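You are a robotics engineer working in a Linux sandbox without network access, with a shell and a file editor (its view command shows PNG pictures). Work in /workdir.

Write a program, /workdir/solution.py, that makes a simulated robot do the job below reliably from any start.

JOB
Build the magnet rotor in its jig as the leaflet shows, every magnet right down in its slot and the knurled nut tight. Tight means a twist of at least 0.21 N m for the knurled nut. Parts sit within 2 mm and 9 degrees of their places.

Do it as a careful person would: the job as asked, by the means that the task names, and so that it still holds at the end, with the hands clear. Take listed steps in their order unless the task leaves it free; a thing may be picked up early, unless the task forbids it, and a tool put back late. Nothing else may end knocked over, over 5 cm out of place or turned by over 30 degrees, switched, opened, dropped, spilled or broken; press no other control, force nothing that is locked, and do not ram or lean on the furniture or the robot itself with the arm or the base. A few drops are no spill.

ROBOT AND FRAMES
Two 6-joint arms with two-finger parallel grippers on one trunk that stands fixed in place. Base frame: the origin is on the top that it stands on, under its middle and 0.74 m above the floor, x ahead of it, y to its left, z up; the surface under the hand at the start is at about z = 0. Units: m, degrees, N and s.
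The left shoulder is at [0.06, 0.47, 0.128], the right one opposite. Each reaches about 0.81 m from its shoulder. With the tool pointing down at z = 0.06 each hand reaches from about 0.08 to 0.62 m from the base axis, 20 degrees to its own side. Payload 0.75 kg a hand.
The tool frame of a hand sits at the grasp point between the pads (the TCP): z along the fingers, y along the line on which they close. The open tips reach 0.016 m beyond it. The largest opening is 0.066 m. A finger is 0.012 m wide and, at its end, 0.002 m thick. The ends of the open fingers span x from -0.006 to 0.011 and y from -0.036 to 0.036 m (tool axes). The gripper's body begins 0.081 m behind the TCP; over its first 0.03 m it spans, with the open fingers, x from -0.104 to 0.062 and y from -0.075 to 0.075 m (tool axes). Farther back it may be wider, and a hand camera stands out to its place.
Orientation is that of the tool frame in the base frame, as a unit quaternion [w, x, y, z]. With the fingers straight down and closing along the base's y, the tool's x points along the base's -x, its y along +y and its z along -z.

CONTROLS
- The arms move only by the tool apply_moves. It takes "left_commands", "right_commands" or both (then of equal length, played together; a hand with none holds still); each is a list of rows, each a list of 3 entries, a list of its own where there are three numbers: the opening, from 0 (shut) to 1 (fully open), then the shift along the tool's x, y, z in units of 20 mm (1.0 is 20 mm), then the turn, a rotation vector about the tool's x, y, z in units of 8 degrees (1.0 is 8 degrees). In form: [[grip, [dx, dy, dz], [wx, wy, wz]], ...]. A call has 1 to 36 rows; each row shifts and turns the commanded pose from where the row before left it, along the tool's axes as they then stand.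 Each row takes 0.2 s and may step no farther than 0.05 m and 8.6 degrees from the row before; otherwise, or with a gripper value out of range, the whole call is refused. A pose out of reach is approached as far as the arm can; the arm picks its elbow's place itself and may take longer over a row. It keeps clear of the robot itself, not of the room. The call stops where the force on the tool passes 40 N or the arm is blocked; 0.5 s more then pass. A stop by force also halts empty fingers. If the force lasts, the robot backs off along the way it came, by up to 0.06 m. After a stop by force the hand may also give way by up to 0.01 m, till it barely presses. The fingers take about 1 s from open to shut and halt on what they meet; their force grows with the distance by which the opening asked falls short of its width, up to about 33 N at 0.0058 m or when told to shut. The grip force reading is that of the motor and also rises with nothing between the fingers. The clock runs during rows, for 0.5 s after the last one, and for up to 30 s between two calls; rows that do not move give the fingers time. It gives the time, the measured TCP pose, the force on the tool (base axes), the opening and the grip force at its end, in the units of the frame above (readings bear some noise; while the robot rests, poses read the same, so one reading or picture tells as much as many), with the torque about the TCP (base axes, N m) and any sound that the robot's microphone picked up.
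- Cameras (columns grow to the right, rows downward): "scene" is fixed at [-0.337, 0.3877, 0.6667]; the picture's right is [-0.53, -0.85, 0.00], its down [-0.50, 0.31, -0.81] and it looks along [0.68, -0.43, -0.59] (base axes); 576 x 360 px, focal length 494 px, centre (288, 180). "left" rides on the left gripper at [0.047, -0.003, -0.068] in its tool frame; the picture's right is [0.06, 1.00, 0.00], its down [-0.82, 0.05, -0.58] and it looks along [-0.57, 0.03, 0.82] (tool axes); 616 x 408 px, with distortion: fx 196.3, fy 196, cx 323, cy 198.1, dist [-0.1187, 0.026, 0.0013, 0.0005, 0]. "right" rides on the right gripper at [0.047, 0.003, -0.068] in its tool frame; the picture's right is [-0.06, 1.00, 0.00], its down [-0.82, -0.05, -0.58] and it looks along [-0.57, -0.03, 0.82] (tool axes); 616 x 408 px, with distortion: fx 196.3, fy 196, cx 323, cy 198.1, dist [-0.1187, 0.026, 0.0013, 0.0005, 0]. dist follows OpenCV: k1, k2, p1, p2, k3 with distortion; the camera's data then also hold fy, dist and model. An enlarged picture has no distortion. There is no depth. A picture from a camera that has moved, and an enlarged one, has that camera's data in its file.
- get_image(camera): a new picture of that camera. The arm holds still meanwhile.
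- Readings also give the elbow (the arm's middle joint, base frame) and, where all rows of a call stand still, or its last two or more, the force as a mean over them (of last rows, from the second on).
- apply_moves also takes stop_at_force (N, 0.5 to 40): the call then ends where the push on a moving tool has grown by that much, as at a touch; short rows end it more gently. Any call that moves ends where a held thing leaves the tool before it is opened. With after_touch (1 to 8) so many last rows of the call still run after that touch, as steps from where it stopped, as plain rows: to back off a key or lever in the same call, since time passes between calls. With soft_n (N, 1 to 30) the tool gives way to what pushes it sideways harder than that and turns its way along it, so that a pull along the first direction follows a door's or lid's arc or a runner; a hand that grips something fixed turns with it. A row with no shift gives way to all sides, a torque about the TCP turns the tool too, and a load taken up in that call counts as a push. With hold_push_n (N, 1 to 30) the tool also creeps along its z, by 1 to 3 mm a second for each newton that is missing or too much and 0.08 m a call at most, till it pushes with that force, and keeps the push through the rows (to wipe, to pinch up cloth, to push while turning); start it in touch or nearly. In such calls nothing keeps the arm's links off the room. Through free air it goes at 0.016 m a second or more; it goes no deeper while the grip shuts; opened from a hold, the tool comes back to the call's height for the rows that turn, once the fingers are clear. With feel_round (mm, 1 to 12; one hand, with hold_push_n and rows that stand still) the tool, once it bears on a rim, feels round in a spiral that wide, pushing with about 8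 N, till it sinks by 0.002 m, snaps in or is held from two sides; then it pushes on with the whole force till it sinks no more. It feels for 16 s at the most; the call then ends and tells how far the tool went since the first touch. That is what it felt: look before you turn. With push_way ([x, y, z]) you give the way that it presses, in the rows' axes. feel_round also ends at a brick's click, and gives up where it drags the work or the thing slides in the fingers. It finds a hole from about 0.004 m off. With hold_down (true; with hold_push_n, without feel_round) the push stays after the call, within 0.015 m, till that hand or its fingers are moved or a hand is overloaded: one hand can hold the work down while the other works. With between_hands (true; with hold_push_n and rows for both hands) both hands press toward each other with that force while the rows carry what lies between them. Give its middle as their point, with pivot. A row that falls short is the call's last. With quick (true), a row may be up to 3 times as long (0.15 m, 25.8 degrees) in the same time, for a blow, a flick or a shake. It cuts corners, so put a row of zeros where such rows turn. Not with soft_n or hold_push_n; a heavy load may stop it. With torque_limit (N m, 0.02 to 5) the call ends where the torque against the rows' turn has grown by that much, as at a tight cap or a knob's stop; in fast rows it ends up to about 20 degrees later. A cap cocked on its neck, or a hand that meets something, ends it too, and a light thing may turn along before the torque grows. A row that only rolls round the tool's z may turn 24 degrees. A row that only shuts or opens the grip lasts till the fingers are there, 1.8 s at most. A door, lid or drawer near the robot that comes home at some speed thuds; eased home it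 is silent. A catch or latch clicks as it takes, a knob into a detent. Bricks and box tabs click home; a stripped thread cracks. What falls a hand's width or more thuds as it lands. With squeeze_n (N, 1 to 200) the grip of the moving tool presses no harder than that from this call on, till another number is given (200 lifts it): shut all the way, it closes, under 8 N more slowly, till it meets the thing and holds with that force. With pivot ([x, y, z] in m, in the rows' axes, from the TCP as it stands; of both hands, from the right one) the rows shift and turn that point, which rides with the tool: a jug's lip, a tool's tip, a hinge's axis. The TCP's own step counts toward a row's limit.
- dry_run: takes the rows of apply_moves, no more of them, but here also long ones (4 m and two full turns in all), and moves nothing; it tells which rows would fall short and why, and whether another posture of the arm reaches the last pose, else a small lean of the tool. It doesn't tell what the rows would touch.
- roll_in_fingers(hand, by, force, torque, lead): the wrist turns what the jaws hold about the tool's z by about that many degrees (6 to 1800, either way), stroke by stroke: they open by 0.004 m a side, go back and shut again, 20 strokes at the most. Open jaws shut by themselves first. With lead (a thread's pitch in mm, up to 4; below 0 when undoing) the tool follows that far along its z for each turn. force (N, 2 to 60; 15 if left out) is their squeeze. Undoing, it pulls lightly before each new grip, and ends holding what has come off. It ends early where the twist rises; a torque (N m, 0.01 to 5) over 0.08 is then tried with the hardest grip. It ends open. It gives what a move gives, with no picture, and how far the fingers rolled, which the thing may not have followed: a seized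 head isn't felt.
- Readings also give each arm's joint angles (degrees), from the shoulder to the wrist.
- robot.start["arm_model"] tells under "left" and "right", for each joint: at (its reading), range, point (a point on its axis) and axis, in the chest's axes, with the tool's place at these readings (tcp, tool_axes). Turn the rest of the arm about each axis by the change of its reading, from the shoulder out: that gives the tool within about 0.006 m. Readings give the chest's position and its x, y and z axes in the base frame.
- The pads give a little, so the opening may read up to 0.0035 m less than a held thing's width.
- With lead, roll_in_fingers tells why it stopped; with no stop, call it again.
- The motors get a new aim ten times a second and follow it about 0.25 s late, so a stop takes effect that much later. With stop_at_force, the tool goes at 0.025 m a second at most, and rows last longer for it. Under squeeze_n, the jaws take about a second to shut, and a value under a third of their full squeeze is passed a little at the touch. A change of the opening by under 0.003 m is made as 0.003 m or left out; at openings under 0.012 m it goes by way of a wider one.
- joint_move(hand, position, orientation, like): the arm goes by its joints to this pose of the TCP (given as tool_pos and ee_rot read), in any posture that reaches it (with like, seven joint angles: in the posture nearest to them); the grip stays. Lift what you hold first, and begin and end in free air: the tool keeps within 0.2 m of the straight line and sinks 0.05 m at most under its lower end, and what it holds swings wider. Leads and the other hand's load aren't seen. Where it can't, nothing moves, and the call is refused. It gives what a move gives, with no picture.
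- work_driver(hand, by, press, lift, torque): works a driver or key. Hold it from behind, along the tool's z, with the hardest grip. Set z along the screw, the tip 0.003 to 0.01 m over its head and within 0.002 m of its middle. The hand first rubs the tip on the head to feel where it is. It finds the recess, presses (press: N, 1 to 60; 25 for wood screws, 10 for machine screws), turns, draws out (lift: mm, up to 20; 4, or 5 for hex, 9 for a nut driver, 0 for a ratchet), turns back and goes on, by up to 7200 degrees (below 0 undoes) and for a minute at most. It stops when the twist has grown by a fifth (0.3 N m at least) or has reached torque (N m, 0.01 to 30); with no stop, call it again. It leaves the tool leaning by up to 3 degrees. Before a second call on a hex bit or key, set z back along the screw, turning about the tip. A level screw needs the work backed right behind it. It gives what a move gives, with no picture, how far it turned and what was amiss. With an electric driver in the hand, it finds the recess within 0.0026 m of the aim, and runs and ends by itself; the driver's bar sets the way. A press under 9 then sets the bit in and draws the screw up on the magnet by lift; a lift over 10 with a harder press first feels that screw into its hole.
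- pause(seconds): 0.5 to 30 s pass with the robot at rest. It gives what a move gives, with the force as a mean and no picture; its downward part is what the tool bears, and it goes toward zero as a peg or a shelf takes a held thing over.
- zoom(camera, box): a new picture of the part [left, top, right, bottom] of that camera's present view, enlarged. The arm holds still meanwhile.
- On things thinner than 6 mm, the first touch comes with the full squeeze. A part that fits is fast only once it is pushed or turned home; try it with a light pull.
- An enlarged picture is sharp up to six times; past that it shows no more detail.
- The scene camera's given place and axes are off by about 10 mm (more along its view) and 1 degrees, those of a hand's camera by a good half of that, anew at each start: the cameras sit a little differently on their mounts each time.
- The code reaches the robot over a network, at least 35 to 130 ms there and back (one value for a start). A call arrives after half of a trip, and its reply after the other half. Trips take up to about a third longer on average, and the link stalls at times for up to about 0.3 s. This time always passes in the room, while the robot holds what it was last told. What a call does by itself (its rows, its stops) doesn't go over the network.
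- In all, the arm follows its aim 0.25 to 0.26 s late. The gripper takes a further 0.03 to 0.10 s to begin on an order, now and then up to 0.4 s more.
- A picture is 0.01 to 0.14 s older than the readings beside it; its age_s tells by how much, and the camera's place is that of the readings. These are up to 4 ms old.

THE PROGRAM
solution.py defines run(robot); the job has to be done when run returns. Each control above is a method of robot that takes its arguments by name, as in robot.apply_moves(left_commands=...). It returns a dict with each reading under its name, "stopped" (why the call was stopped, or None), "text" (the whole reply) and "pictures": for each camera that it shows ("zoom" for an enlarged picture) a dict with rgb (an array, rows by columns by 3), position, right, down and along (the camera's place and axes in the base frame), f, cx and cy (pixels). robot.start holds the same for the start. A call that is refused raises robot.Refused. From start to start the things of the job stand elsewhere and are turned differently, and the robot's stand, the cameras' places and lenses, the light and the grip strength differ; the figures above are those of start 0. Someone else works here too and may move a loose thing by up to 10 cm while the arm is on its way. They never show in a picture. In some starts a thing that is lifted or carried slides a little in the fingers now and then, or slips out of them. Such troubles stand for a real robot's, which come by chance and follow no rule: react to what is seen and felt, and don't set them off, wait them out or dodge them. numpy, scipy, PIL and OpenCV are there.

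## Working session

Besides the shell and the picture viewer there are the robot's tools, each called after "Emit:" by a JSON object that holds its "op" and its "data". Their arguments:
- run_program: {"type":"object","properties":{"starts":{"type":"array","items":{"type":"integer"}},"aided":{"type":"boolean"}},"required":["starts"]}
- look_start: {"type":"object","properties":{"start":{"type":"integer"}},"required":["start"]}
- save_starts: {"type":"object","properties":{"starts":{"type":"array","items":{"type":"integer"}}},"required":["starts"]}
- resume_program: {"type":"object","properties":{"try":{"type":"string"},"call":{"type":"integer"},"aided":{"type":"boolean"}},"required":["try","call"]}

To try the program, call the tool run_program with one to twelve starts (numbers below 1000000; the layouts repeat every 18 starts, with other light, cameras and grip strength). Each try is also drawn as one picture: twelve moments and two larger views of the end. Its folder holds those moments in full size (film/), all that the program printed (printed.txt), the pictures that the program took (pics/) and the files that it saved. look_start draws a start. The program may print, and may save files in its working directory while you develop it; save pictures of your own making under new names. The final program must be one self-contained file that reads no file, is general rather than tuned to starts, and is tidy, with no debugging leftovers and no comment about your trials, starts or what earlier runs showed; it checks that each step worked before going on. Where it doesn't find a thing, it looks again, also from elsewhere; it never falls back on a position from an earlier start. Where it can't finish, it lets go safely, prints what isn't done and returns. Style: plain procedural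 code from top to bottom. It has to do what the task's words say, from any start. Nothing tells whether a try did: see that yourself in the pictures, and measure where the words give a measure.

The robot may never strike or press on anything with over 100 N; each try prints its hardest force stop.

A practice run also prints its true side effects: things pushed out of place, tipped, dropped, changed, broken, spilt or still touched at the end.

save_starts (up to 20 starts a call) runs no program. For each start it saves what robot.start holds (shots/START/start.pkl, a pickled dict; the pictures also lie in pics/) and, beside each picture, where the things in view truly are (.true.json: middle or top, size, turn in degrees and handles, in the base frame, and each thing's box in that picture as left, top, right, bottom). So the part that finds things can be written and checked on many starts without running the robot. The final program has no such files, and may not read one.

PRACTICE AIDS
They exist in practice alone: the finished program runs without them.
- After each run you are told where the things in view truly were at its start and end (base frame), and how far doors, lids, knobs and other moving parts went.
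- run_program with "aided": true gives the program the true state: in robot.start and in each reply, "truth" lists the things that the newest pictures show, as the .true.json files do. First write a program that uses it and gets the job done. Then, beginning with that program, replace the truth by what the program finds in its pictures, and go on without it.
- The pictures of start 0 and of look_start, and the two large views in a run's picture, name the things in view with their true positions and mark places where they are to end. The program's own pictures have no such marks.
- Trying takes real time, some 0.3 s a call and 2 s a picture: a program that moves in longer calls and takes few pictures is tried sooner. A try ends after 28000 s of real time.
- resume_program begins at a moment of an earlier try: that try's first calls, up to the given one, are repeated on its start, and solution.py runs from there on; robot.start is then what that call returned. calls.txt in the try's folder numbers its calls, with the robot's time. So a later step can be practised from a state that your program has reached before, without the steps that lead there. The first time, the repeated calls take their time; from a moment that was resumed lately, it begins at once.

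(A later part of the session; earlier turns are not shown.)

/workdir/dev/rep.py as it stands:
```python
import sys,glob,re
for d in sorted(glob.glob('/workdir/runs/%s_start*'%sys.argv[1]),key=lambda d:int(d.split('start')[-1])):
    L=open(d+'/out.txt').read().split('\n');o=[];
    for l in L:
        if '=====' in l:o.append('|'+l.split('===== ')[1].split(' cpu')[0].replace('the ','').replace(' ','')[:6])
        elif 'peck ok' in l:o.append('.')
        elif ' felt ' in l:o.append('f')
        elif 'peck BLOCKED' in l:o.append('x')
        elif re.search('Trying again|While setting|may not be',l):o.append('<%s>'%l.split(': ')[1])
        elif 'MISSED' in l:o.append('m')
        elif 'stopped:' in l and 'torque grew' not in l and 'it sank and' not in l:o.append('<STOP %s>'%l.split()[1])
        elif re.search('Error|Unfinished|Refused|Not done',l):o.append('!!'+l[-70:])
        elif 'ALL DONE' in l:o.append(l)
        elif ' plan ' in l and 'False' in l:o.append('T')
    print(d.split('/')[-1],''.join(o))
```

Emit:
{"op": "run_program", "data": {"starts": [244,246,249,250,288,289,290,291,292,293,294,295]}}

```text
start 244: the program ran to its end; ended at 1543 s after 800 calls; force stops 0; side effects: none; picture: runs/059_start244/film.png
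truly, at the start (base frame, m): rotor shaft middle [0.375, 0.001, 0.042], turned 45.0 degrees; brass end plate middle [0.35, 0.309, 0.018], turned -90.0 degrees; brass end plate middle [0.35, 0.221, 0.018], turned -90.0 degrees; slotted rotor core middle [0.117, 0.088, 0.015], turned 94.0 degrees; wide magnet middle [0.343, -0.109, 0.019], turned -90.0 degrees; wide magnet middle [0.343, -0.153, 0.019], turned -90.0 degrees; wide magnet middle [0.343, -0.197, 0.019], turned -90.0 degrees; wide magnet middle [0.343, -0.241, 0.019], turned -90.0 degrees; narrow magnet middle [0.283, -0.109, 0.019], turned -90.0 degrees; narrow magnet middle [0.283, -0.153, 0.019], turned -90.0 degrees; narrow magnet middle [0.283, -0.197, 0.019], turned -90.0 degrees; narrow magnet middle [0.283, -0.241, 0.019], turned -90.0 degrees; knurled nut middle [0.261, 0.124, 0.008], turned -69.0 degrees; leaflet middle [0.561, 0.049, 0.133], turned -87.0 degrees
truly, at the end (base frame, m): rotor shaft middle [0.285, 0.05, 0.05], turned 88.0 degrees; brass end plate middle [0.285, 0.05, 0.038], turned 87.0 degrees; brass end plate middle [0.285, 0.05, 0.072], turned 172.0 degrees; slotted rotor core middle [0.285, 0.05, 0.055], turned 87.0 degrees; wide magnet middle [0.284, 0.036, 0.055], turned -3.0 degrees; wide magnet middle [0.299, 0.049, 0.055], turned -93.0 degrees; wide magnet middle [0.286, 0.064, 0.055], turned -3.0 degrees; wide magnet middle [0.271, 0.051, 0.055], turned -93.0 degrees; narrow magnet middle [0.284, 0.027, 0.055], turned 177.0 degrees; narrow magnet middle [0.307, 0.049, 0.055], turned -93.0 degrees; narrow magnet middle [0.286, 0.072, 0.055], turned -3.0 degrees; narrow magnet middle [0.263, 0.051, 0.055], turned -92.0 degrees; knurled nut middle [0.285, 0.05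, 0.082], turned 173.0 degrees
CHECKPOINT s8 call 795 t 1535.2
[800 1543s] ALL DONE

start 246: the program ran to its end; ended at 1557 s after 824 calls; force stops 0; side effects: none; picture: runs/059_start246/film.png
truly, at the start (base frame, m): rotor shaft middle [0.143, 0.366, 0.042], turned 66.0 degrees; brass end plate middle [0.3, 0.309, 0.018], turned -90.0 degrees; brass end plate middle [0.3, 0.221, 0.018], turned -90.0 degrees; slotted rotor core middle [0.36, 0.009, 0.015], turned 51.0 degrees; wide magnet middle [0.293, -0.109, 0.019], turned -90.0 degrees; wide magnet middle [0.293, -0.153, 0.019], turned -90.0 degrees; wide magnet middle [0.293, -0.197, 0.019], turned -90.0 degrees; wide magnet middle [0.293, -0.241, 0.019], turned -90.0 degrees; narrow magnet middle [0.233, -0.109, 0.019], turned -90.0 degrees; narrow magnet middle [0.233, -0.153, 0.019], turned -90.0 degrees; narrow magnet middle [0.233, -0.197, 0.019], turned -90.0 degrees; narrow magnet middle [0.233, -0.241, 0.019], turned -90.0 degrees; knurled nut middle [0.174, 0.109, 0.008], turned 18.0 degrees; leaflet middle [0.541, 0.079, 0.133], turned -86.0 degrees
truly, at the end (base frame, m): rotor shaft middle [0.235, 0.05, 0.05], turned 88.0 degrees; brass end plate middle [0.235, 0.05, 0.072], turned -80.0 degrees; brass end plate middle [0.235, 0.05, 0.038], turned 86.0 degrees; slotted rotor core middle [0.235, 0.05, 0.055], turned 85.0 degrees; wide magnet middle [0.234, 0.036, 0.055], turned -4.0 degrees; wide magnet middle [0.249, 0.049, 0.055], turned -94.0 degrees; wide magnet middle [0.236, 0.064, 0.055], turned -4.0 degrees; wide magnet middle [0.221, 0.051, 0.055], turned -94.0 degrees; narrow magnet middle [0.233, 0.027, 0.055], turned -5.0 degrees; narrow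 magnet middle [0.258, 0.048, 0.055], turned -94.0 degrees; narrow magnet middle [0.237, 0.072, 0.055], turned -4.0 degrees; narrow magnet middle [0.212, 0.052, 0.055], turned -94.0 degrees; knurled nut middle [0.235, 0.05, 0.082], turned 161.0 degrees
CHECKPOINT s8 call 819 t 1546.5
[824 1557s] ALL DONE

start 249: the program ran to its end; ended at 1571 s after 816 calls; force stops 0; side effects: none; picture: runs/059_start249/film.png
truly, at the start (base frame, m): rotor shaft middle [0.053, 0.072, 0.042], turned -52.0 degrees; brass end plate middle [0.25, 0.359, 0.018], turned -90.0 degrees; brass end plate middle [0.25, 0.271, 0.018], turned -90.0 degrees; slotted rotor core middle [0.205, 0.483, 0.015], turned 97.0 degrees; wide magnet middle [0.243, -0.059, 0.019], turned -90.0 degrees; wide magnet middle [0.243, -0.103, 0.019], turned -90.0 degrees; wide magnet middle [0.243, -0.147, 0.019], turned -90.0 degrees; wide magnet middle [0.243, -0.191, 0.019], turned -90.0 degrees; narrow magnet middle [0.183, -0.059, 0.019], turned -90.0 degrees; narrow magnet middle [0.183, -0.103, 0.019], turned -90.0 degrees; narrow magnet middle [0.183, -0.147, 0.019], turned -90.0 degrees; narrow magnet middle [0.183, -0.191, 0.019], turned -90.0 degrees; knurled nut middle [0.063, 0.151, 0.008], turned 106.0 degrees; leaflet middle [0.472, 0.179, 0.133], turned -94.0 degrees
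truly, at the end (base frame, m): rotor shaft middle [0.185, 0.1, 0.05], turned -92.0 degrees; brass end plate middle [0.185, 0.1, 0.072], turned -173.0 degrees; brass end plate middle [0.185, 0.1, 0.038], turned -95.0 degrees; slotted rotor core middle [0.185, 0.1, 0.055], turned -95.0 degrees; wide magnet middle [0.184, 0.086, 0.055], turned -5.0 degrees; knurled nut middle [0.185, 0.1, 0.082], turned 62.0 degrees; leaflet middle [0.472, 0.179, 0.133], turned -94.0 degrees
CHECKPOINT s8 call 810 t 1558.0
[816 1571s] ALL DONE

start 250: the program ran to its end; ended at 1399 s after 704 calls; force stops 0; side effects: none; picture: runs/059_start250/film.png
truly, at the start (base frame, m): rotor shaft middle [0.382, 0.041, 0.042], turned 90.0 degrees; brass end plate middle [0.35, 0.309, 0.018], turned -90.0 degrees; brass end plate middle [0.35, 0.221, 0.018], turned -90.0 degrees; slotted rotor core middle [0.305, 0.475, 0.015], turned 176.0 degrees; wide magnet middle [0.343, -0.109, 0.019], turned -90.0 degrees; wide magnet middle [0.343, -0.153, 0.019], turned -90.0 degrees; wide magnet middle [0.343, -0.197, 0.019], turned -90.0 degrees; wide magnet middle [0.343, -0.241, 0.019], turned -90.0 degrees; narrow magnet middle [0.283, -0.109, 0.019], turned -90.0 degrees; narrow magnet middle [0.283, -0.153, 0.019], turned -90.0 degrees; narrow magnet middle [0.283, -0.197, 0.019], turned -90.0 degrees; narrow magnet middle [0.283, -0.241, 0.019], turned -90.0 degrees; knurled nut middle [0.18, 0.261, 0.008], turned -170.0 degrees; leaflet middle [0.556, 0.12, 0.133], turned -93.0 degrees
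truly, at the end (base frame, m): rotor shaft middle [0.285, 0.05, 0.05], turned -90.0 degrees; brass end plate middle [0.285, 0.05, 0.038], turned -93.0 degrees; brass end plate middle [0.285, 0.05, 0.072], turned 12.0 degrees; slotted rotor core middle [0.285, 0.05, 0.055], turned -93.0 degrees; wide magnet middle [0.284, 0.036, 0.055], turned -3.0 degrees; wide magnet middle [0.299, 0.049, 0.055], turned -93.0 degrees; wide magnet middle [0.286, 0.064, 0.055], turned -3.0 degrees; wide magnet middle [0.271, 0.051, 0.055], turned -93.0 degrees; narrow magnet middle [0.284, 0.028, 0.055], turned 177.0 degrees; narrow magnet middle [0.308, 0.049, 0.055], turned -93.0 degrees; narrow magnet middle [0.286, 0.072, 0.055], turned 177.0 degrees; knurled nut middle [0.285, 0.05, 0.082], turned -15.0 degrees
CHECKPOINT s8 call 699 t 1390.5
[704 1399s] ALL DONE

start 288: the program ran to its end; ended at 1458 s after 764 calls; force stops 0; side effects: none; picture: runs/059_start288/film.png
truly, at the start (base frame, m): rotor shaft middle [0.216, -0.079, 0.042], turned -101.0 degrees; brass end plate middle [0.35, 0.309, 0.018], turned -90.0 degrees; brass end plate middle [0.35, 0.221, 0.018], turned -90.0 degrees; slotted rotor core middle [0.436, 0.269, 0.015], turned -115.0 degrees; wide magnet middle [0.343, -0.109, 0.019], turned -90.0 degrees; wide magnet middle [0.343, -0.153, 0.019], turned -90.0 degrees; wide magnet middle [0.343, -0.197, 0.019], turned -90.0 degrees; wide magnet middle [0.343, -0.241, 0.019], turned -90.0 degrees; narrow magnet middle [0.283, -0.109, 0.019], turned -90.0 degrees; narrow magnet middle [0.283, -0.153, 0.019], turned -90.0 degrees; narrow magnet middle [0.283, -0.197, 0.019], turned -90.0 degrees; narrow magnet middle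 [0.283, -0.241, 0.019], turned -90.0 degrees; knurled nut middle [0.266, 0.314, 0.008], turned 48.0 degrees; leaflet middle [0.552, -0.047, 0.133], turned -74.0 degrees
truly, at the end (base frame, m): rotor shaft middle [0.285, 0.05, 0.05], turned -92.0 degrees; brass end plate middle [0.285, 0.05, 0.072], turned -80.0 degrees; brass end plate middle [0.285, 0.05, 0.038], turned -94.0 degrees; slotted rotor core middle [0.285, 0.05, 0.055], turned -94.0 degrees; wide magnet middle [0.284, 0.036, 0.055], turned -4.0 degrees; wide magnet middle [0.299, 0.049, 0.055], turned -94.0 degrees; wide magnet middle [0.286, 0.064, 0.055], turned -4.0 degrees; wide magnet middle [0.271, 0.051, 0.055], turned -94.0 degrees; narrow magnet middle [0.283, 0.027, 0.055], turned -4.0 degrees; narrow magnet middle [0.307, 0.048, 0.055], turned -95.0 degrees; narrow magnet middle [0.287, 0.072, 0.055], turned -4.0 degrees; narrow magnet middle [0.262, 0.052, 0.055], turned 86.0 degrees; knurled nut middle [0.285, 0.05, 0.082], turned 126.0 degrees
CHECKPOINT s8 call 759 t 1450.5
[764 1458s] ALL DONE

start 289: the program ran to its end; ended at 1277 s after 683 calls; force stops 0; side effects: none; picture: runs/059_start289/film.png
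truly, at the start (base frame, m): rotor shaft middle [0.304, 0.038, 0.042], turned -134.0 degrees; brass end plate middle [0.3, 0.309, 0.018], turned -90.0 degrees; brass end plate middle [0.3, 0.221, 0.018], turned -90.0 degrees; slotted rotor core middle [0.29, 0.423, 0.015], turned 171.0 degrees; wide magnet middle [0.293, -0.109, 0.019], turned -90.0 degrees; wide magnet middle [0.293, -0.153, 0.019], turned -90.0 degrees; wide magnet middle [0.293, -0.197, 0.019], turned -90.0 degrees; wide magnet middle [0.293, -0.241, 0.019], turned -90.0 degrees; narrow magnet middle [0.233, -0.109, 0.019], turned -90.0 degrees; narrow magnet middle [0.233, -0.153, 0.019], turned -90.0 degrees; narrow magnet middle [0.233, -0.197, 0.019], turned -90.0 degrees; narrow magnet middle [0.233, -0.241, 0.019], turned -90.0 degrees; knurled nut middle [0.148, 0.067, 0.008], turned -131.0 degrees; leaflet middle [0.482, 0.055, 0.133], turned -102.0 degrees
truly, at the end (base frame, m): rotor shaft middle [0.235, 0.05, 0.05], turned 88.0 degrees; brass end plate middle [0.235, 0.05, 0.072], turned 177.0 degrees; brass end plate middle [0.235, 0.05, 0.038], turned 90.0 degrees; slotted rotor core middle [0.235, 0.05, 0.055], turned 87.0 degrees; wide magnet middle [0.234, 0.036, 0.055], turned -3.0 degrees; wide magnet middle [0.249, 0.049, 0.055], turned -93.0 degrees; wide magnet middle [0.236, 0.064, 0.055], turned -3.0 degrees; wide magnet middle [0.221, 0.051, 0.055], turned -93.0 degrees; narrow magnet middle [0.234, 0.028, 0.055], turned 177.0 degrees; narrow magnet middle [0.258, 0.049, 0.055], turned -93.0 degrees; narrow magnet middle [0.236, 0.072, 0.055], turned -3.0 degrees; knurled nut middle [0.235, 0.05, 0.082], turned 85.0 degrees
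CHECKPOINT s8 call 678 t 1269.1
[683 1277s] ALL DONE

start 290: the program ran to its end; ended at 1611 s after 840 calls; force stops 0; side effects: none; picture: runs/059_start290/film.png
truly, at the start (base frame, m): rotor shaft middle [0.226, 0.438, 0.042], turned -162.0 degrees; brass end plate middle [0.3, 0.359, 0.018], turned -90.0 degrees; brass end plate middle [0.3, 0.271, 0.018], turned -90.0 degrees; slotted rotor core middle [0.406, 0.368, 0.015], turned 47.0 degrees; wide magnet middle [0.293, -0.059, 0.019], turned -90.0 degrees; wide magnet middle [0.293, -0.103, 0.019], turned -90.0 degrees; wide magnet middle [0.293, -0.147, 0.019], turned -90.0 degrees; wide magnet middle [0.293, -0.191, 0.019], turned -90.0 degrees; narrow magnet middle [0.233, -0.059, 0.019], turned -90.0 degrees; narrow magnet middle [0.233, -0.103, 0.019], turned -90.0 degrees; narrow magnet middle [0.233, -0.147, 0.019], turned -90.0 degrees; narrow magnet middle [0.233, -0.191, 0.019], turned -90.0 degrees; knurled nut middle [0.244, 0.183, 0.008], turned -175.0 degrees; leaflet middle [0.526, 0.037, 0.133], turned -84.0 degrees
truly, at the end (base frame, m): rotor shaft middle [0.235, 0.1, 0.05], turned 88.0 degrees; brass end plate middle [0.235, 0.1, 0.072], turned 175.0 degrees; brass end plate middle [0.235, 0.1, 0.038], turned -96.0 degrees; slotted rotor core middle [0.235, 0.1, 0.055], turned 84.0 degrees; wide magnet middle [0.234, 0.086, 0.055], turned -6.0 degrees; wide magnet middle [0.249, 0.098, 0.055], turned -96.0 degrees; wide magnet middle [0.236, 0.114, 0.055], turned -6.0 degrees; wide magnet middle [0.221, 0.101, 0.055], turned 85.0 degrees; narrow magnet middle [0.233, 0.078, 0.055], turned 174.0 degrees; narrow magnet middle [0.257, 0.097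, 0.055], turned -96.0 degrees; narrow magnet middle [0.237, 0.122, 0.055], turned -6.0 degrees; narrow magnet middle [0.213, 0.102, 0.055], turned -96.0 degrees; knurled nut middle [0.235, 0.1, 0.082], turned 84.0 degrees
CHECKPOINT s8 call 835 t 1604.3
[840 1611s] ALL DONE

start 291: the program ran to its end; ended at 1322 s after 610 calls; force stops 0; side effects: none; picture: runs/059_start291/film.png
truly, at the start (base frame, m): rotor shaft middle [0.422, 0.081, 0.042], turned 126.0 degrees; brass end plate middle [0.35, 0.359, 0.018], turned -90.0 degrees; brass end plate middle [0.35, 0.271, 0.018], turned -90.0 degrees; slotted rotor core middle [0.069, 0.273, 0.015], turned 5.0 degrees; wide magnet middle [0.343, -0.059, 0.019], turned -90.0 degrees; wide magnet middle [0.343, -0.103, 0.019], turned -90.0 degrees; wide magnet middle [0.343, -0.147, 0.019], turned -90.0 degrees; wide magnet middle [0.343, -0.191, 0.019], turned -90.0 degrees; narrow magnet middle [0.283, -0.059, 0.019], turned -90.0 degrees; narrow magnet middle [0.283, -0.103, 0.019], turned -90.0 degrees; narrow magnet middle [0.283, -0.147, 0.019], turned -90.0 degrees; narrow magnet middle [0.283, -0.191, 0.019], turned -90.0 degrees; knurled nut middle [0.228, 0.188, 0.008], turned -145.0 degrees; leaflet middle [0.607, 0.118, 0.133], turned -92.0 degrees
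truly, at the end (base frame, m): rotor shaft middle [0.285, 0.1, 0.05], turned 90.0 degrees; brass end plate middle [0.285, 0.1, 0.038], turned -91.0 degrees; brass end plate middle [0.35, 0.271, 0.018], turned -90.0 degrees; slotted rotor core middle [0.285, 0.1, 0.055], turned -92.0 degrees; wide magnet middle [0.284, 0.086, 0.055], turned -2.0 degrees; wide magnet middle [0.308, 0.1, 0.085], turned -179.0 degrees; wide magnet middle [0.343, -0.147, 0.019], turned -90.0 degrees; wide magnet middle [0.343, -0.191, 0.019], turned -90.0 degrees; narrow magnet middle [0.283, -0.059, 0.019], turned -90.0 degrees; narrow magnet middle [0.283, -0.103, 0.019], turned -90.0 degrees; narrow magnet middle [0.283, -0.147, 0.019], turned -90.0 degrees; narrow magnet middle [0.283, -0.191, 0.019], turned -90.0 degrees; knurled nut middle [0.228, 0.188, 0.008], turned -145.0 degrees
    raise Unfinished("the " + shape["name"] + " wasn't found")
<run_path>.Unfinished: the wide magnet wasn't found

start 292: the program ran to its end; ended at 1365 s after 743 calls; force stops 0; side effects: none; picture: runs/059_start292/film.png
truly, at the start (base frame, m): rotor shaft middle [0.331, 0.246, 0.042], turned 83.0 degrees; brass end plate middle [0.25, 0.309, 0.018], turned -90.0 degrees; brass end plate middle [0.25, 0.221, 0.018], turned -90.0 degrees; slotted rotor core middle [0.042, 0.286, 0.015], turned 149.0 degrees; wide magnet middle [0.243, -0.109, 0.019], turned -90.0 degrees; wide magnet middle [0.243, -0.153, 0.019], turned -90.0 degrees; wide magnet middle [0.243, -0.197, 0.019], turned -90.0 degrees; wide magnet middle [0.243, -0.241, 0.019], turned -90.0 degrees; narrow magnet middle [0.183, -0.109, 0.019], turned -90.0 degrees; narrow magnet middle [0.183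, -0.153, 0.019], turned -90.0 degrees; narrow magnet middle [0.183, -0.197, 0.019], turned -90.0 degrees; narrow magnet middle [0.183, -0.241, 0.019], turned -90.0 degrees; knurled nut middle [0.137, 0.079, 0.012], turned -42.0 degrees; leaflet middle [0.515, 0.069, 0.133], turned -93.0 degrees
truly, at the end (base frame, m): rotor shaft middle [0.185, 0.05, 0.05], turned 88.0 degrees; brass end plate middle [0.185, 0.05, 0.038], turned -92.0 degrees; brass end plate middle [0.185, 0.05, 0.072], turned 8.0 degrees; slotted rotor core middle [0.185, 0.05, 0.055], turned -92.0 degrees; knurled nut middle [0.185, 0.05, 0.082], turned 89.0 degrees
CHECKPOINT s8 call 738 t 1353.7
[743 1365s] ALL DONE

start 293: the program ran to its end; ended at 1267 s after 675 calls; force stops 0; side effects: none; picture: runs/059_start293/film.png
truly, at the start (base frame, m): rotor shaft middle [0.321, 0.47, 0.042], turned 71.0 degrees; brass end plate middle [0.35, 0.309, 0.018], turned -90.0 degrees; brass end plate middle [0.35, 0.221, 0.018], turned -90.0 degrees; slotted rotor core middle [0.058, 0.252, 0.015], turned 37.0 degrees; wide magnet middle [0.343, -0.109, 0.019], turned -90.0 degrees; wide magnet middle [0.343, -0.153, 0.019], turned -90.0 degrees; wide magnet middle [0.343, -0.197, 0.019], turned -90.0 degrees; wide magnet middle [0.343, -0.241, 0.019], turned -90.0 degrees; narrow magnet middle [0.283, -0.109, 0.019], turned -90.0 degrees; narrow magnet middle [0.283, -0.153, 0.019], turned -90.0 degrees; narrow magnet middle [0.283, -0.197, 0.019], turned -90.0 degrees; narrow magnet middle [0.283, -0.241, 0.019], turned -90.0 degrees; knurled nut middle [0.17, 0.118, 0.008], turned -35.0 degrees
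truly, at the end (base frame, m): rotor shaft middle [0.285, 0.05, 0.05], turned 88.0 degrees; brass end plate middle [0.285, 0.05, 0.072], turned -78.0 degrees; brass end plate middle [0.285, 0.05, 0.038], turned -96.0 degrees; slotted rotor core middle [0.285, 0.05, 0.055], turned 84.0 degrees; wide magnet middle [0.283, 0.037, 0.055], turned -6.0 degrees; wide magnet middle [0.299, 0.049, 0.055], turned -96.0 degrees; wide magnet middle [0.287, 0.064, 0.055], turned -6.0 degrees; wide magnet middle [0.271, 0.052, 0.055], turned -96.0 degrees; narrow magnet middle [0.283, 0.028, 0.055], turned 174.0 degrees; narrow magnet middle [0.307, 0.048, 0.055], turned -96.0 degrees; narrow magnet middle [0.287, 0.073, 0.055], turned 174.0 degrees; narrow magnet middle [0.262, 0.053, 0.055], turned -96.0 degrees; knurled nut middle [0.285, 0.05, 0.082], turned -35.0 degrees
CHECKPOINT s8 call 670 t 1258.7
[675 1267s] ALL DONE

start 294: the program ran to its end; ended at 1516 s after 765 calls; force stops 0; side effects: none; picture: runs/059_start294/film.png
truly, at the start (base frame, m): rotor shaft middle [0.358, 0.019, 0.042], turned -21.0 degrees; brass end plate middle [0.35, 0.309, 0.018], turned -90.0 degrees; brass end plate middle [0.35, 0.221, 0.018], turned -90.0 degrees; slotted rotor core middle [0.242, 0.447, 0.015], turned -65.0 degrees; wide magnet middle [0.343, -0.109, 0.019], turned -90.0 degrees; wide magnet middle [0.343, -0.153, 0.019], turned -90.0 degrees; wide magnet middle [0.343, -0.197, 0.019], turned -90.0 degrees; wide magnet middle [0.343, -0.241, 0.019], turned -90.0 degrees; narrow magnet middle [0.283, -0.109, 0.019], turned -90.0 degrees; narrow magnet middle [0.283, -0.153, 0.019], turned -90.0 degrees; narrow magnet middle [0.283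, -0.197, 0.019], turned -90.0 degrees; narrow magnet middle [0.283, -0.241, 0.019], turned -90.0 degrees; knurled nut middle [0.211, 0.156, 0.015], turned 130.0 degrees; leaflet middle [0.607, -0.035, 0.133], turned -94.0 degrees
truly, at the end (base frame, m): rotor shaft middle [0.285, 0.05, 0.05], turned 88.0 degrees; brass end plate middle [0.285, 0.05, 0.038], turned -79.0 degrees; brass end plate middle [0.285, 0.05, 0.072], turned 175.0 degrees; slotted rotor core middle [0.285, 0.05, 0.055], turned 86.0 degrees; wide magnet middle [0.284, 0.036, 0.055], turned -4.0 degrees; wide magnet middle [0.299, 0.049, 0.055], turned -94.0 degrees; wide magnet middle [0.286, 0.064, 0.055], turned -4.0 degrees; wide magnet middle [0.271, 0.051, 0.055], turned -95.0 degrees; narrow magnet middle [0.283, 0.027, 0.055], turned 175.0 degrees; narrow magnet middle [0.307, 0.048, 0.055], turned -94.0 degrees; narrow magnet middle [0.287, 0.072, 0.055], turned 177.0 degrees; narrow magnet middle [0.263, 0.052, 0.055], turned -94.0 degrees; knurled nut middle [0.285, 0.05, 0.082], turned -158.0 degrees
CHECKPOINT s8 call 760 t 1507.8
[765 1516s] ALL DONE

start 295: the program ran to its end; ended at 1416 s after 725 calls; force stops 0; side effects: none; picture: runs/059_start295/film.png
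truly, at the start (base frame, m): rotor shaft middle [0.33, 0.121, 0.042], turned 23.0 degrees; brass end plate middle [0.3, 0.309, 0.018], turned -90.0 degrees; brass end plate middle [0.3, 0.221, 0.018], turned -90.0 degrees; slotted rotor core middle [0.356, 0.425, 0.015], turned 98.0 degrees; wide magnet middle [0.293, -0.109, 0.019], turned -90.0 degrees; wide magnet middle [0.293, -0.153, 0.019], turned -90.0 degrees; wide magnet middle [0.293, -0.197, 0.019], turned -90.0 degrees; wide magnet middle [0.293, -0.241, 0.019], turned -90.0 degrees; narrow magnet middle [0.233, -0.109, 0.019], turned -90.0 degrees; narrow magnet middle [0.233, -0.153, 0.019], turned -90.0 degrees; narrow magnet middle [0.233, -0.197, 0.019], turned -90.0 degrees; narrow magnet middle [0.233, -0.241, 0.019], turned -90.0 degrees; knurled nut middle [0.257, 0.206, 0.011], turned 89.0 degrees; leaflet middle [0.497, 0.045, 0.133], turned -87.0 degrees
truly, at the end (base frame, m): rotor shaft middle [0.235, 0.05, 0.05], turned -92.0 degrees; brass end plate middle [0.235, 0.05, 0.038], turned -79.0 degrees; brass end plate middle [0.235, 0.05, 0.072], turned 9.0 degrees; slotted rotor core middle [0.235, 0.05, 0.055], turned 85.0 degrees; wide magnet middle [0.234, 0.036, 0.055], turned -5.0 degrees; wide magnet middle [0.249, 0.049, 0.055], turned -95.0 degrees; wide magnet middle [0.236, 0.064, 0.055], turned -5.0 degrees; wide magnet middle [0.221, 0.051, 0.055], turned -95.0 degrees; narrow magnet middle [0.233, 0.028, 0.055], turned 175.0 degrees; narrow magnet middle [0.257, 0.048, 0.055], turned -94.0 degrees; narrow magnet middle [0.237, 0.073, 0.055], turned -5.0 degrees; narrow magnet middle [0.213, 0.052, 0.055], turned -96.0 degrees; knurled nut middle [0.235, 0.05, 0.082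], turned 76.0 degrees
CHECKPOINT s8 call 720 t 1404.0
[725 1416s] ALL DONE
```

```bash
cd /workdir/dev; ls; wc -l s/*.py; python rep.py 059
```

```text
an2.py
an6.py
an6b.py
an7.py
an8.py
base0.py
dbg.py
dg.py
ds.py
e.py
ed.py
exp1.py
exp10.py
exp11.py
exp12.py
exp13.py
exp14.py
exp15.py
exp16.py
exp17.py
exp18.py
exp2.py
exp3.py
exp4.py
exp5.py
exp6.py
exp7.py
exp8.py
exp9.py
expb.py
expc.py
kin0.py
lib.py
main.py
md.py
meas1.py
meas2.py
meas3.py
meas4.py
meas5.py
mk.sh
ml.py
o1.txt
o2.txt
od.py
p1.py
p2.py
p3.py
p4.py
p5.py
p6.py
p7.py
p8.py
pl.py
rep.py
rp.py
rs.sh
s
s_v1
s_v2
s_v3
sh.py
st.py
st2.py
t1.py
t10.py
t11.py
t12.py
t13.py
t14.py
t15.py
t16.py
t17.py
t18.py
t19.py
t2.py
t20.py
t21.py
t22.py
t23.py
t24.py
t25.py
t26.py
t27.py
t28.py
t29.py
t3.py
t30.py
t31.py
t32.py
t33.py
t34.py
t35.py
t36.py
t37.py
t38.py
t39.py
t4.py
t40.py
t41.py
t42.py
t43.py
t44.py
t45.py
t46.py
t5.py
t6.py
t7.py
t8.py
t9.py
vis0.py
x.py
x10.py
x2.py
x3.py
x4.py
x5.py
x6.py
x7.py
x8.py
x9.py
   98 s/a_geom.py
  141 s/b_arm.py
   94 s/c_move.py
  173 s/d_shapes.py
  239 s/e_vision.py
  154 s/f_calib.py
  266 s/g_find.py
  224 s/h_handle.py
  354 s/i_steps.py
 1743 total
059_start244 |findin|shaftx.|lowerp.|core.|widemaf.f...|narrow.f..f.|upperp.|nutTTT.|tighte[800 1543s] ALL DONE
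059_start246 |findin|shaftT.|lowerp.|coref.|widema.f...|narrowff.fxff..f.|upperp.|nutTT.|tighte[824 1557s] ALL DONE
059_start249 |findin|shaftT.|lowerp.|core.|widema.<the hand didn't get to the jig>xf..x.|narrow.f.f..|upperp.|nut.|tighte[816 1571s] ALL DONE
059_start250 |findin|shaft.|lowerp.|core.|widemaf..f..|narrow..fxf..|upperp.|nut.|tighte[704 1399s] ALL DONE
059_start288 |findin|shaft.|lowerp.|core.|widema.f...|narrow..f..|upperp.|nutTT.|tighte[764 1458s] ALL DONE
059_start289 |findin|shaft.|lowerp.|core.|widema..f..|narrow.f.ff..|upperp.|nutf.|tighte[683 1277s] ALL DONE
059_start290 |findin|shaft.|lowerp.|core.|widemaf.<STOP 292><the part left the fingers>f.ff.<the hand didn't get to the jig>.|narrow..<the fingers didn't get round the narrow magnet>fxf..|upperp.|nut.|tighte[840 1611s] ALL DONE
059_start291 |findin|shaftxx.|lowerp.|core.|widemaff.<the hand didn't get to the jig><STOP 383><the part left the fingers>!!    raise Unfinished("the " + shape["name"] + " wasn't found")!!<run_path>.Unfinished: the wide magnet wasn't found
059_start292 |findin|shaftx.|lowerp.|core.|widemaf...f.|narrowff...f.|upperp.|nut.|tighte[743 1365s] ALL DONE
059_start293 |findin|shaft.|lowerp.|core.|widemaf....|narrowffx...ff.|upperp.|nut.|tighte[675 1267s] ALL DONE
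059_start294 |findin|shaft.|lowerp.|core.|widema..f.f.|narrowff..f.f.|upperp.|nutTT.|tighte[765 1516s] ALL DONE
059_start295 |findin|shaftx.|lowerp.|core.|widema....|narrowf..f..|upperp.|nut.|tighte[725 1416s] ALL DONE
```

```bash
cd /workdir/dev; cat s/a_geom.py s/b_arm.py s/c_move.py
```

```text
"""Build the magnet rotor in its jig.

Lengths are in mm and angles in degrees, except for joint angles (radians).
Poses are 4 x 4 matrices. The hand cameras measure every part by fitting its
edges; the arms' readings are corrected by a calibration made on the jig.
"""
import cv2
import numpy as np
from numpy.linalg import inv, norm
from scipy.optimize import least_squares
from scipy.spatial import ConvexHull
from scipy.spatial.transform import Rotation

STATE = {}
ARMS = {}


class Mishap(Exception):
    """Something went amiss that a new attempt may mend."""


class Unfinished(Exception):
    """The job can't go on."""


# ---------------------------------------------------------------- geometry

def pose(turn=None, place=(0, 0, 0)):
    T = np.eye(4)
    if turn is not None:
        T[:3, :3] = turn
    T[:3, 3] = place
    return T


def rot(vector):
    return cv2.Rodrigues(np.array(vector, float))[0]


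def rotvec(R):
    return Rotation.from_matrix(R[:3, :3]).as_rotvec()


def rx(angle):
    return pose(rot([np.radians(angle), 0, 0]))


def ry(angle):
    return pose(rot([0, np.radians(angle), 0]))


def rz(angle):
    return pose(rot([0, 0, np.radians(angle)]))


def at(x=0, y=0, z=0):
    return pose(None, (x, y, z))


def twist(x):
    return pose(rot(x[:3]), x[3:6])


def apply(T, points):
    return np.asarray(points, float) @ T[:3, :3].T + T[:3, 3]


def unit(v):
    return np.asarray(v, float) / (norm(v) + 1e-12)


def angle_between(a, b):
    return float(np.degrees(np.arccos(np.clip(unit(a) @ unit(b), -1, 1))))


def turn_size(A, B):
    return np.degrees(norm(rotvec(inv(A) @ B)))


def nearest_turn(R):
    u, _, v = np.linalg.svd(np.array(R, float))
    return u @ v


def turn_onto(a, b):
    """The smallest turn that takes direction a to direction b."""
    return pose(rot(unit(np.cross(a, b)) * np.radians(angle_between(a, b))))


def between(A, B, share):
    R = A[:3, :3] @ rot(rotvec(inv(A) @ B) * share)
    return pose(R, A[:3, 3] + share * (B[:3, 3] - A[:3, 3]))


def heading(T):
    return np.degrees(np.arctan2(T[1, 0], T[0, 0]))


# ---------------------------------------------------------------- the arms

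JOINTS = [0, 1, 3, 4, 5, 6]
DOWN = ry(180)
TIP = np.array([3.5, 0, 15.5])
FRICTION = np.radians([0.1, 1.0, 0.3, 0.04, 0.15, 0.24]) * [[1], [-1]]


def quaternion_pose(place, quaternion):
    w, x, y, z = quaternion
    return pose(Rotation.from_quat([x, y, z, w]).as_matrix(), 1000 * np.array(place))


def picture_pose(picture):
    axes = np.array([picture["right"], picture["down"], picture["along"]]).T
    return pose(nearest_turn(axes), 1000 * np.array(picture["position"]))


def forward(arm, q):
    """The tool pose that the motors read at joint angles q, and its Jacobian."""
    T, axes, points = arm["chest"], [], []
    for point, axis, change in zip(arm["points"], arm["axes"], q - arm["zero"]):
        axes.append(T[:3, :3] @ axis)
        points.append(apply(T, point))
        R = rot(axis * change)
        T = T @ pose(R, point - R @ point)
    T = T @ arm["tool"]
    return T, np.vstack([np.transpose(axes), np.cross(axes, T[:3, 3] - np.array(points)).T])


def pose_error(goal, T):
    return np.r_[rotvec(goal[:3, :3] @ T[:3, :3].T), goal[:3, 3] - T[:3, 3]]


def inverse(arm, goal, q):
    """Joint angles near q for a read pose, or None where it is out of reach."""
    weight = np.array([200, 200, 200, 1, 1, 1.0])
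    for _ in range(25):
        T, J = forward(arm, q)
        error, J = pose_error(goal, T) * weight, J * weight[:, None]
        if norm(error) < 0.005:
            return q
        step = np.linalg.solve(J.T @ J + np.eye(6), J.T @ error)
        q = q + step / max(1, abs(step).max() / 0.5)
    return None


def note(reply):
    """Take over the readings of a reply."""
    STATE["reply"] = reply
    for hand, arm in ARMS.items():
        arm["read"] = quaternion_pose(reply[hand + "_tool_pos"], reply[hand + "_ee_rot"])
        q = np.radians(reply[hand + "_joint angles"])[JOINTS]
        T, J = forward(arm, q)
        weight = np.array([1000, 1000, 1000, 20, 20, 20.0])
        J = J * weight[:, None]
        error = pose_error(arm["read"], T) * weight
        arm["q"] = q + np.linalg.solve(J.T @ J + 1000 ** 2 * np.eye(6), J.T @ error)
        arm["width"] = 1000 * reply[hand + "_gripper_width"]
    return reply


def set_up(robot):
    start = robot.start
    STATE.update({"robot": robot, "built": [], "waiting": [], "surveys": 0, "bare": np.zeros(len(FLOOR), bool)})
    for hand in ("left", "right"):
        model, picture = start["arm_model"][hand], start["pictures"][hand]
        read = quaternion_pose(start[hand + "_tool_pos"], start[hand + "_ee_rot"])
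        ARMS[hand] = dict(
            hand=hand,
            chest=pose(nearest_turn(np.transpose(start["chest axes"])),
                       1000 * np.array(start["chest position"])),
            points=1000 * np.array(model["point"])[JOINTS],
            axes=[unit(model["axis"][j]) for j in JOINTS],
            zero=np.radians(model["at"])[JOINTS],
            limits=np.radians(model["range"])[JOINTS],
            tool=pose(nearest_turn(np.transpose(model["tool_axes"])), 1000 * np.array(model["tcp"])),
            lens={key: picture[key] for key in ("f", "fy", "cx", "cy", "dist")},
            size=picture["rgb"].shape[1::-1],
            base=np.eye(4), offsets=np.zeros(6), lead=FRICTION.copy(),
            command=read, grip=1.0, load=0.0, halted=False, held=0)
    note(start)
    for hand, arm in ARMS.items():
        arm["read_mount"] = inv(forward(arm, arm["q"])[0]) @ picture_pose(start["pictures"][hand])
        arm["mount"] = at(*-TIP) @ arm["read_mount"]


def rows_through(arm, commands):
    """Rows that lead through read poses, rounded as the robot rounds them."""
    rows, T = [], arm["command"]
    for goal in commands:
        first, step = T, inv(T) @ goal
        count = int(max(1, np.ceil(norm(step[:3, 3]) / 40), np.ceil(turn_size(T, goal) / 8.2)))
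        for i in range(count):
            step = inv(T) @ between(first, goal, (i + 1) / count)
            shift = np.round(step[:3, 3], 1)
            turn = np.round(np.degrees(rotvec(step)) / 0.04) * 0.04
            T = T @ pose(rot(np.radians(turn)), shift)
            rows.append(([float(arm["grip"]), (shift / 20).tolist(), (turn / 8).tolist()], T))
    return rows


def halt(*arms):
    """After a stop the robot's own aim is where the arms stand."""
    for arm in arms:
        arm["command"], arm["halted"] = forward(arm, arm["q"] + sag(arm, arm["q"]))[0], True
    return False


def send(arm, commands, **options):
    """Play read poses; False if the robot stopped on the way."""
    rows = rows_through(arm, commands)
    for i in range(0, len(rows), 36):
        part = rows[i:i + 36]
        reply = note(STATE["robot"].apply_moves(
            **{arm["hand"] + "_commands": [row for row, _ in part]}, **options))
        arm["command"] = part[-1][1]
        if reply["stopped"]:
            halt(*ARMS.values())
        if arm["width"] < 0.6 * arm["held"] - 1:
            arm["held"] = arm["load"] = 0
            STATE["last seen"] = at(*tip_pose(arm)[:2, 3])
            raise Mishap("the part left the fingers")
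        if reply["stopped"]:
            return False
    return True


def joint_move(arm, T):
    """Go to a read pose by the joints, which also sets the robot's own aim afresh; False if that is refused."""
    robot, (x, y, z, w) = STATE["robot"], Rotation.from_matrix(T[:3, :3]).as_quat()
    try:
        note(robot.joint_move(hand=arm["hand"], position=(T[:3, 3] / 1000).tolist(), orientation=[w, x, y, z],
                              like=list(STATE["reply"][arm["hand"] + "_joint angles"])))
    except robot.Refused as refusal:
        print("REFUSED", refusal)
        return False
    arm["command"], arm["halted"] = T, False
    return True




def tip_pose(arm, q=None):
    """Where the fingertips truly are, by the calibration; z runs along the fingers."""
    return arm["base"] @ forward(arm, (arm["q"] if q is None else q) + arm["offsets"])[0] @ at(*TIP)


def joints_for(arm, T, near=None):
    """Joint readings that put the fingertips at the true pose T, or None."""
    goal = inv(arm["base"]) @ T @ at(*-TIP)
    shoulder, wrist = apply(arm["chest"], arm["points"][1]), apply(goal, [0, 0, -200])
    if norm(wrist - shoulder) > 604:
        return None
    if near is None:
        q = np.radians([0, 10, 80, 0, 85, 0])
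        q[0] = arm["axes"][0][2] * np.arctan2(*(wrist - shoulder)[1::-1])
        rolled = [q + [0, 0, 0, 0, 0, roll] for roll in np.arange(-3, 3.1, 1.0)]
        q = inverse(arm, goal, min(rolled, key=lambda q: turn_size(forward(arm, q)[0], goal)))
    else:
        q = inverse(arm, goal, near + arm["offsets"])
    if q is None:
        return None
    q = q - arm["offsets"]
    if near is None:
        q[5] = (q[5] + np.pi) % (2 * np.pi) - np.pi
    low = np.maximum(arm["limits"][:, 0] + 0.06, np.radians([-170, -70, 26, -100, 12, -180]))
    high = np.minimum(arm["limits"][:, 1] - 0.06, np.radians([170, 90, 155, 100, 130, 180]))
    return q if (low < q).all() and (q < high).all() else None


def sag(arm, q):
    """By how much the joints' aims must lead to bear the arm's weight."""
    lever = forward(arm, q)[1][5]
    return np.radians([0, 0.0026, 0.001, 0, 0, 0]) * lever * (1 + 0.9 * arm["load"])


def play(arm, path, still=1, learn=0.0, **options):
    """Follow joint readings, leading each joint against its weight and friction."""
    start, (up, down), commands = arm["q"], arm["lead"], []
    for q in path:
        way = np.clip((q - start) / 0.002, -1, 1)
        commands.append(forward(arm, q + sag(arm, q) + (up + down) / 2 + way * (up - down) / 2)[0])
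    done = send(arm, commands + commands[-1:] * still, **options)
    if done and (norm(tip_pose(arm, q)[:3, 3] - tip_pose(arm)[:3, 3]) > 25 or abs(q - arm["q"]).max() > 0.15):
        return halt(arm)
    if learn and abs(q - arm["q"]).max() > 0.045:
        return False
    for joint in np.flatnonzero(done & (abs(q - start) > 0.004)):
        arm["lead"][int(way[joint] < 0), joint] += learn * np.clip(q[joint] - arm["q"][joint], -0.008, 0.008)
    arm["lead"] = np.clip(arm["lead"], FRICTION - 0.014, FRICTION + 0.014)
    return done


def straight_path(arm, T, step):
    first, q, path = tip_pose(arm), arm["q"], []
    count = int(max(norm(T[:3, 3] - first[:3, 3]) / step, turn_size(first, T) / 7)) + 1
    for i in range(count):
        q = joints_for(arm, between(first, T, (i + 1) / count), q)
        if q is None:
            return None
        path.append(q)
    return path


def move(arm, T, step=20, still=1, **options):
    """Go straight to the true pose T; False if that is out of reach or blocked."""
    path = straight_path(arm, T, step)
    return path is not None and play(arm, path, still, **options)


def swing(arm, T, still=1):
    """Take the fingertips straight to T through free air, turning the hand as the joints allow."""
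    last, first, here = joints_for(arm, T), arm["q"], tip_pose(arm)
    if last is None:
        return False
    count, path = int(max(norm(T[:3, 3] - here[:3, 3]) / 25, abs(last - first).max() / 0.11)) + 2, []
    for share in np.arange(1, count + 1) / count:
        share = (share + (1 - np.cos(np.pi * share)) / 2) / 2
        q = first + (last - first) * share
        on_line = joints_for(arm, pose(tip_pose(arm, q)[:3, :3], between(here, T, share)[:3, 3]), q)
        path.append(q if on_line is None else on_line)
    return play(arm, path, still)


def approach(arm, T, distances, way=(0, 0, 1)):
    """Come up to T in stages through free air, learning at each by how much the joints fall short."""
    return all(move(arm, at(*np.multiply(way, distance)) @ T, step=4 + distance / 3, still=2, learn=0.5)
               for distance in distances)


def set_grip(arm, width, **options):
    arm["grip"] = float(np.clip(width / 66, 0, 1))
    return send(arm, [arm["command"]], **options)
```

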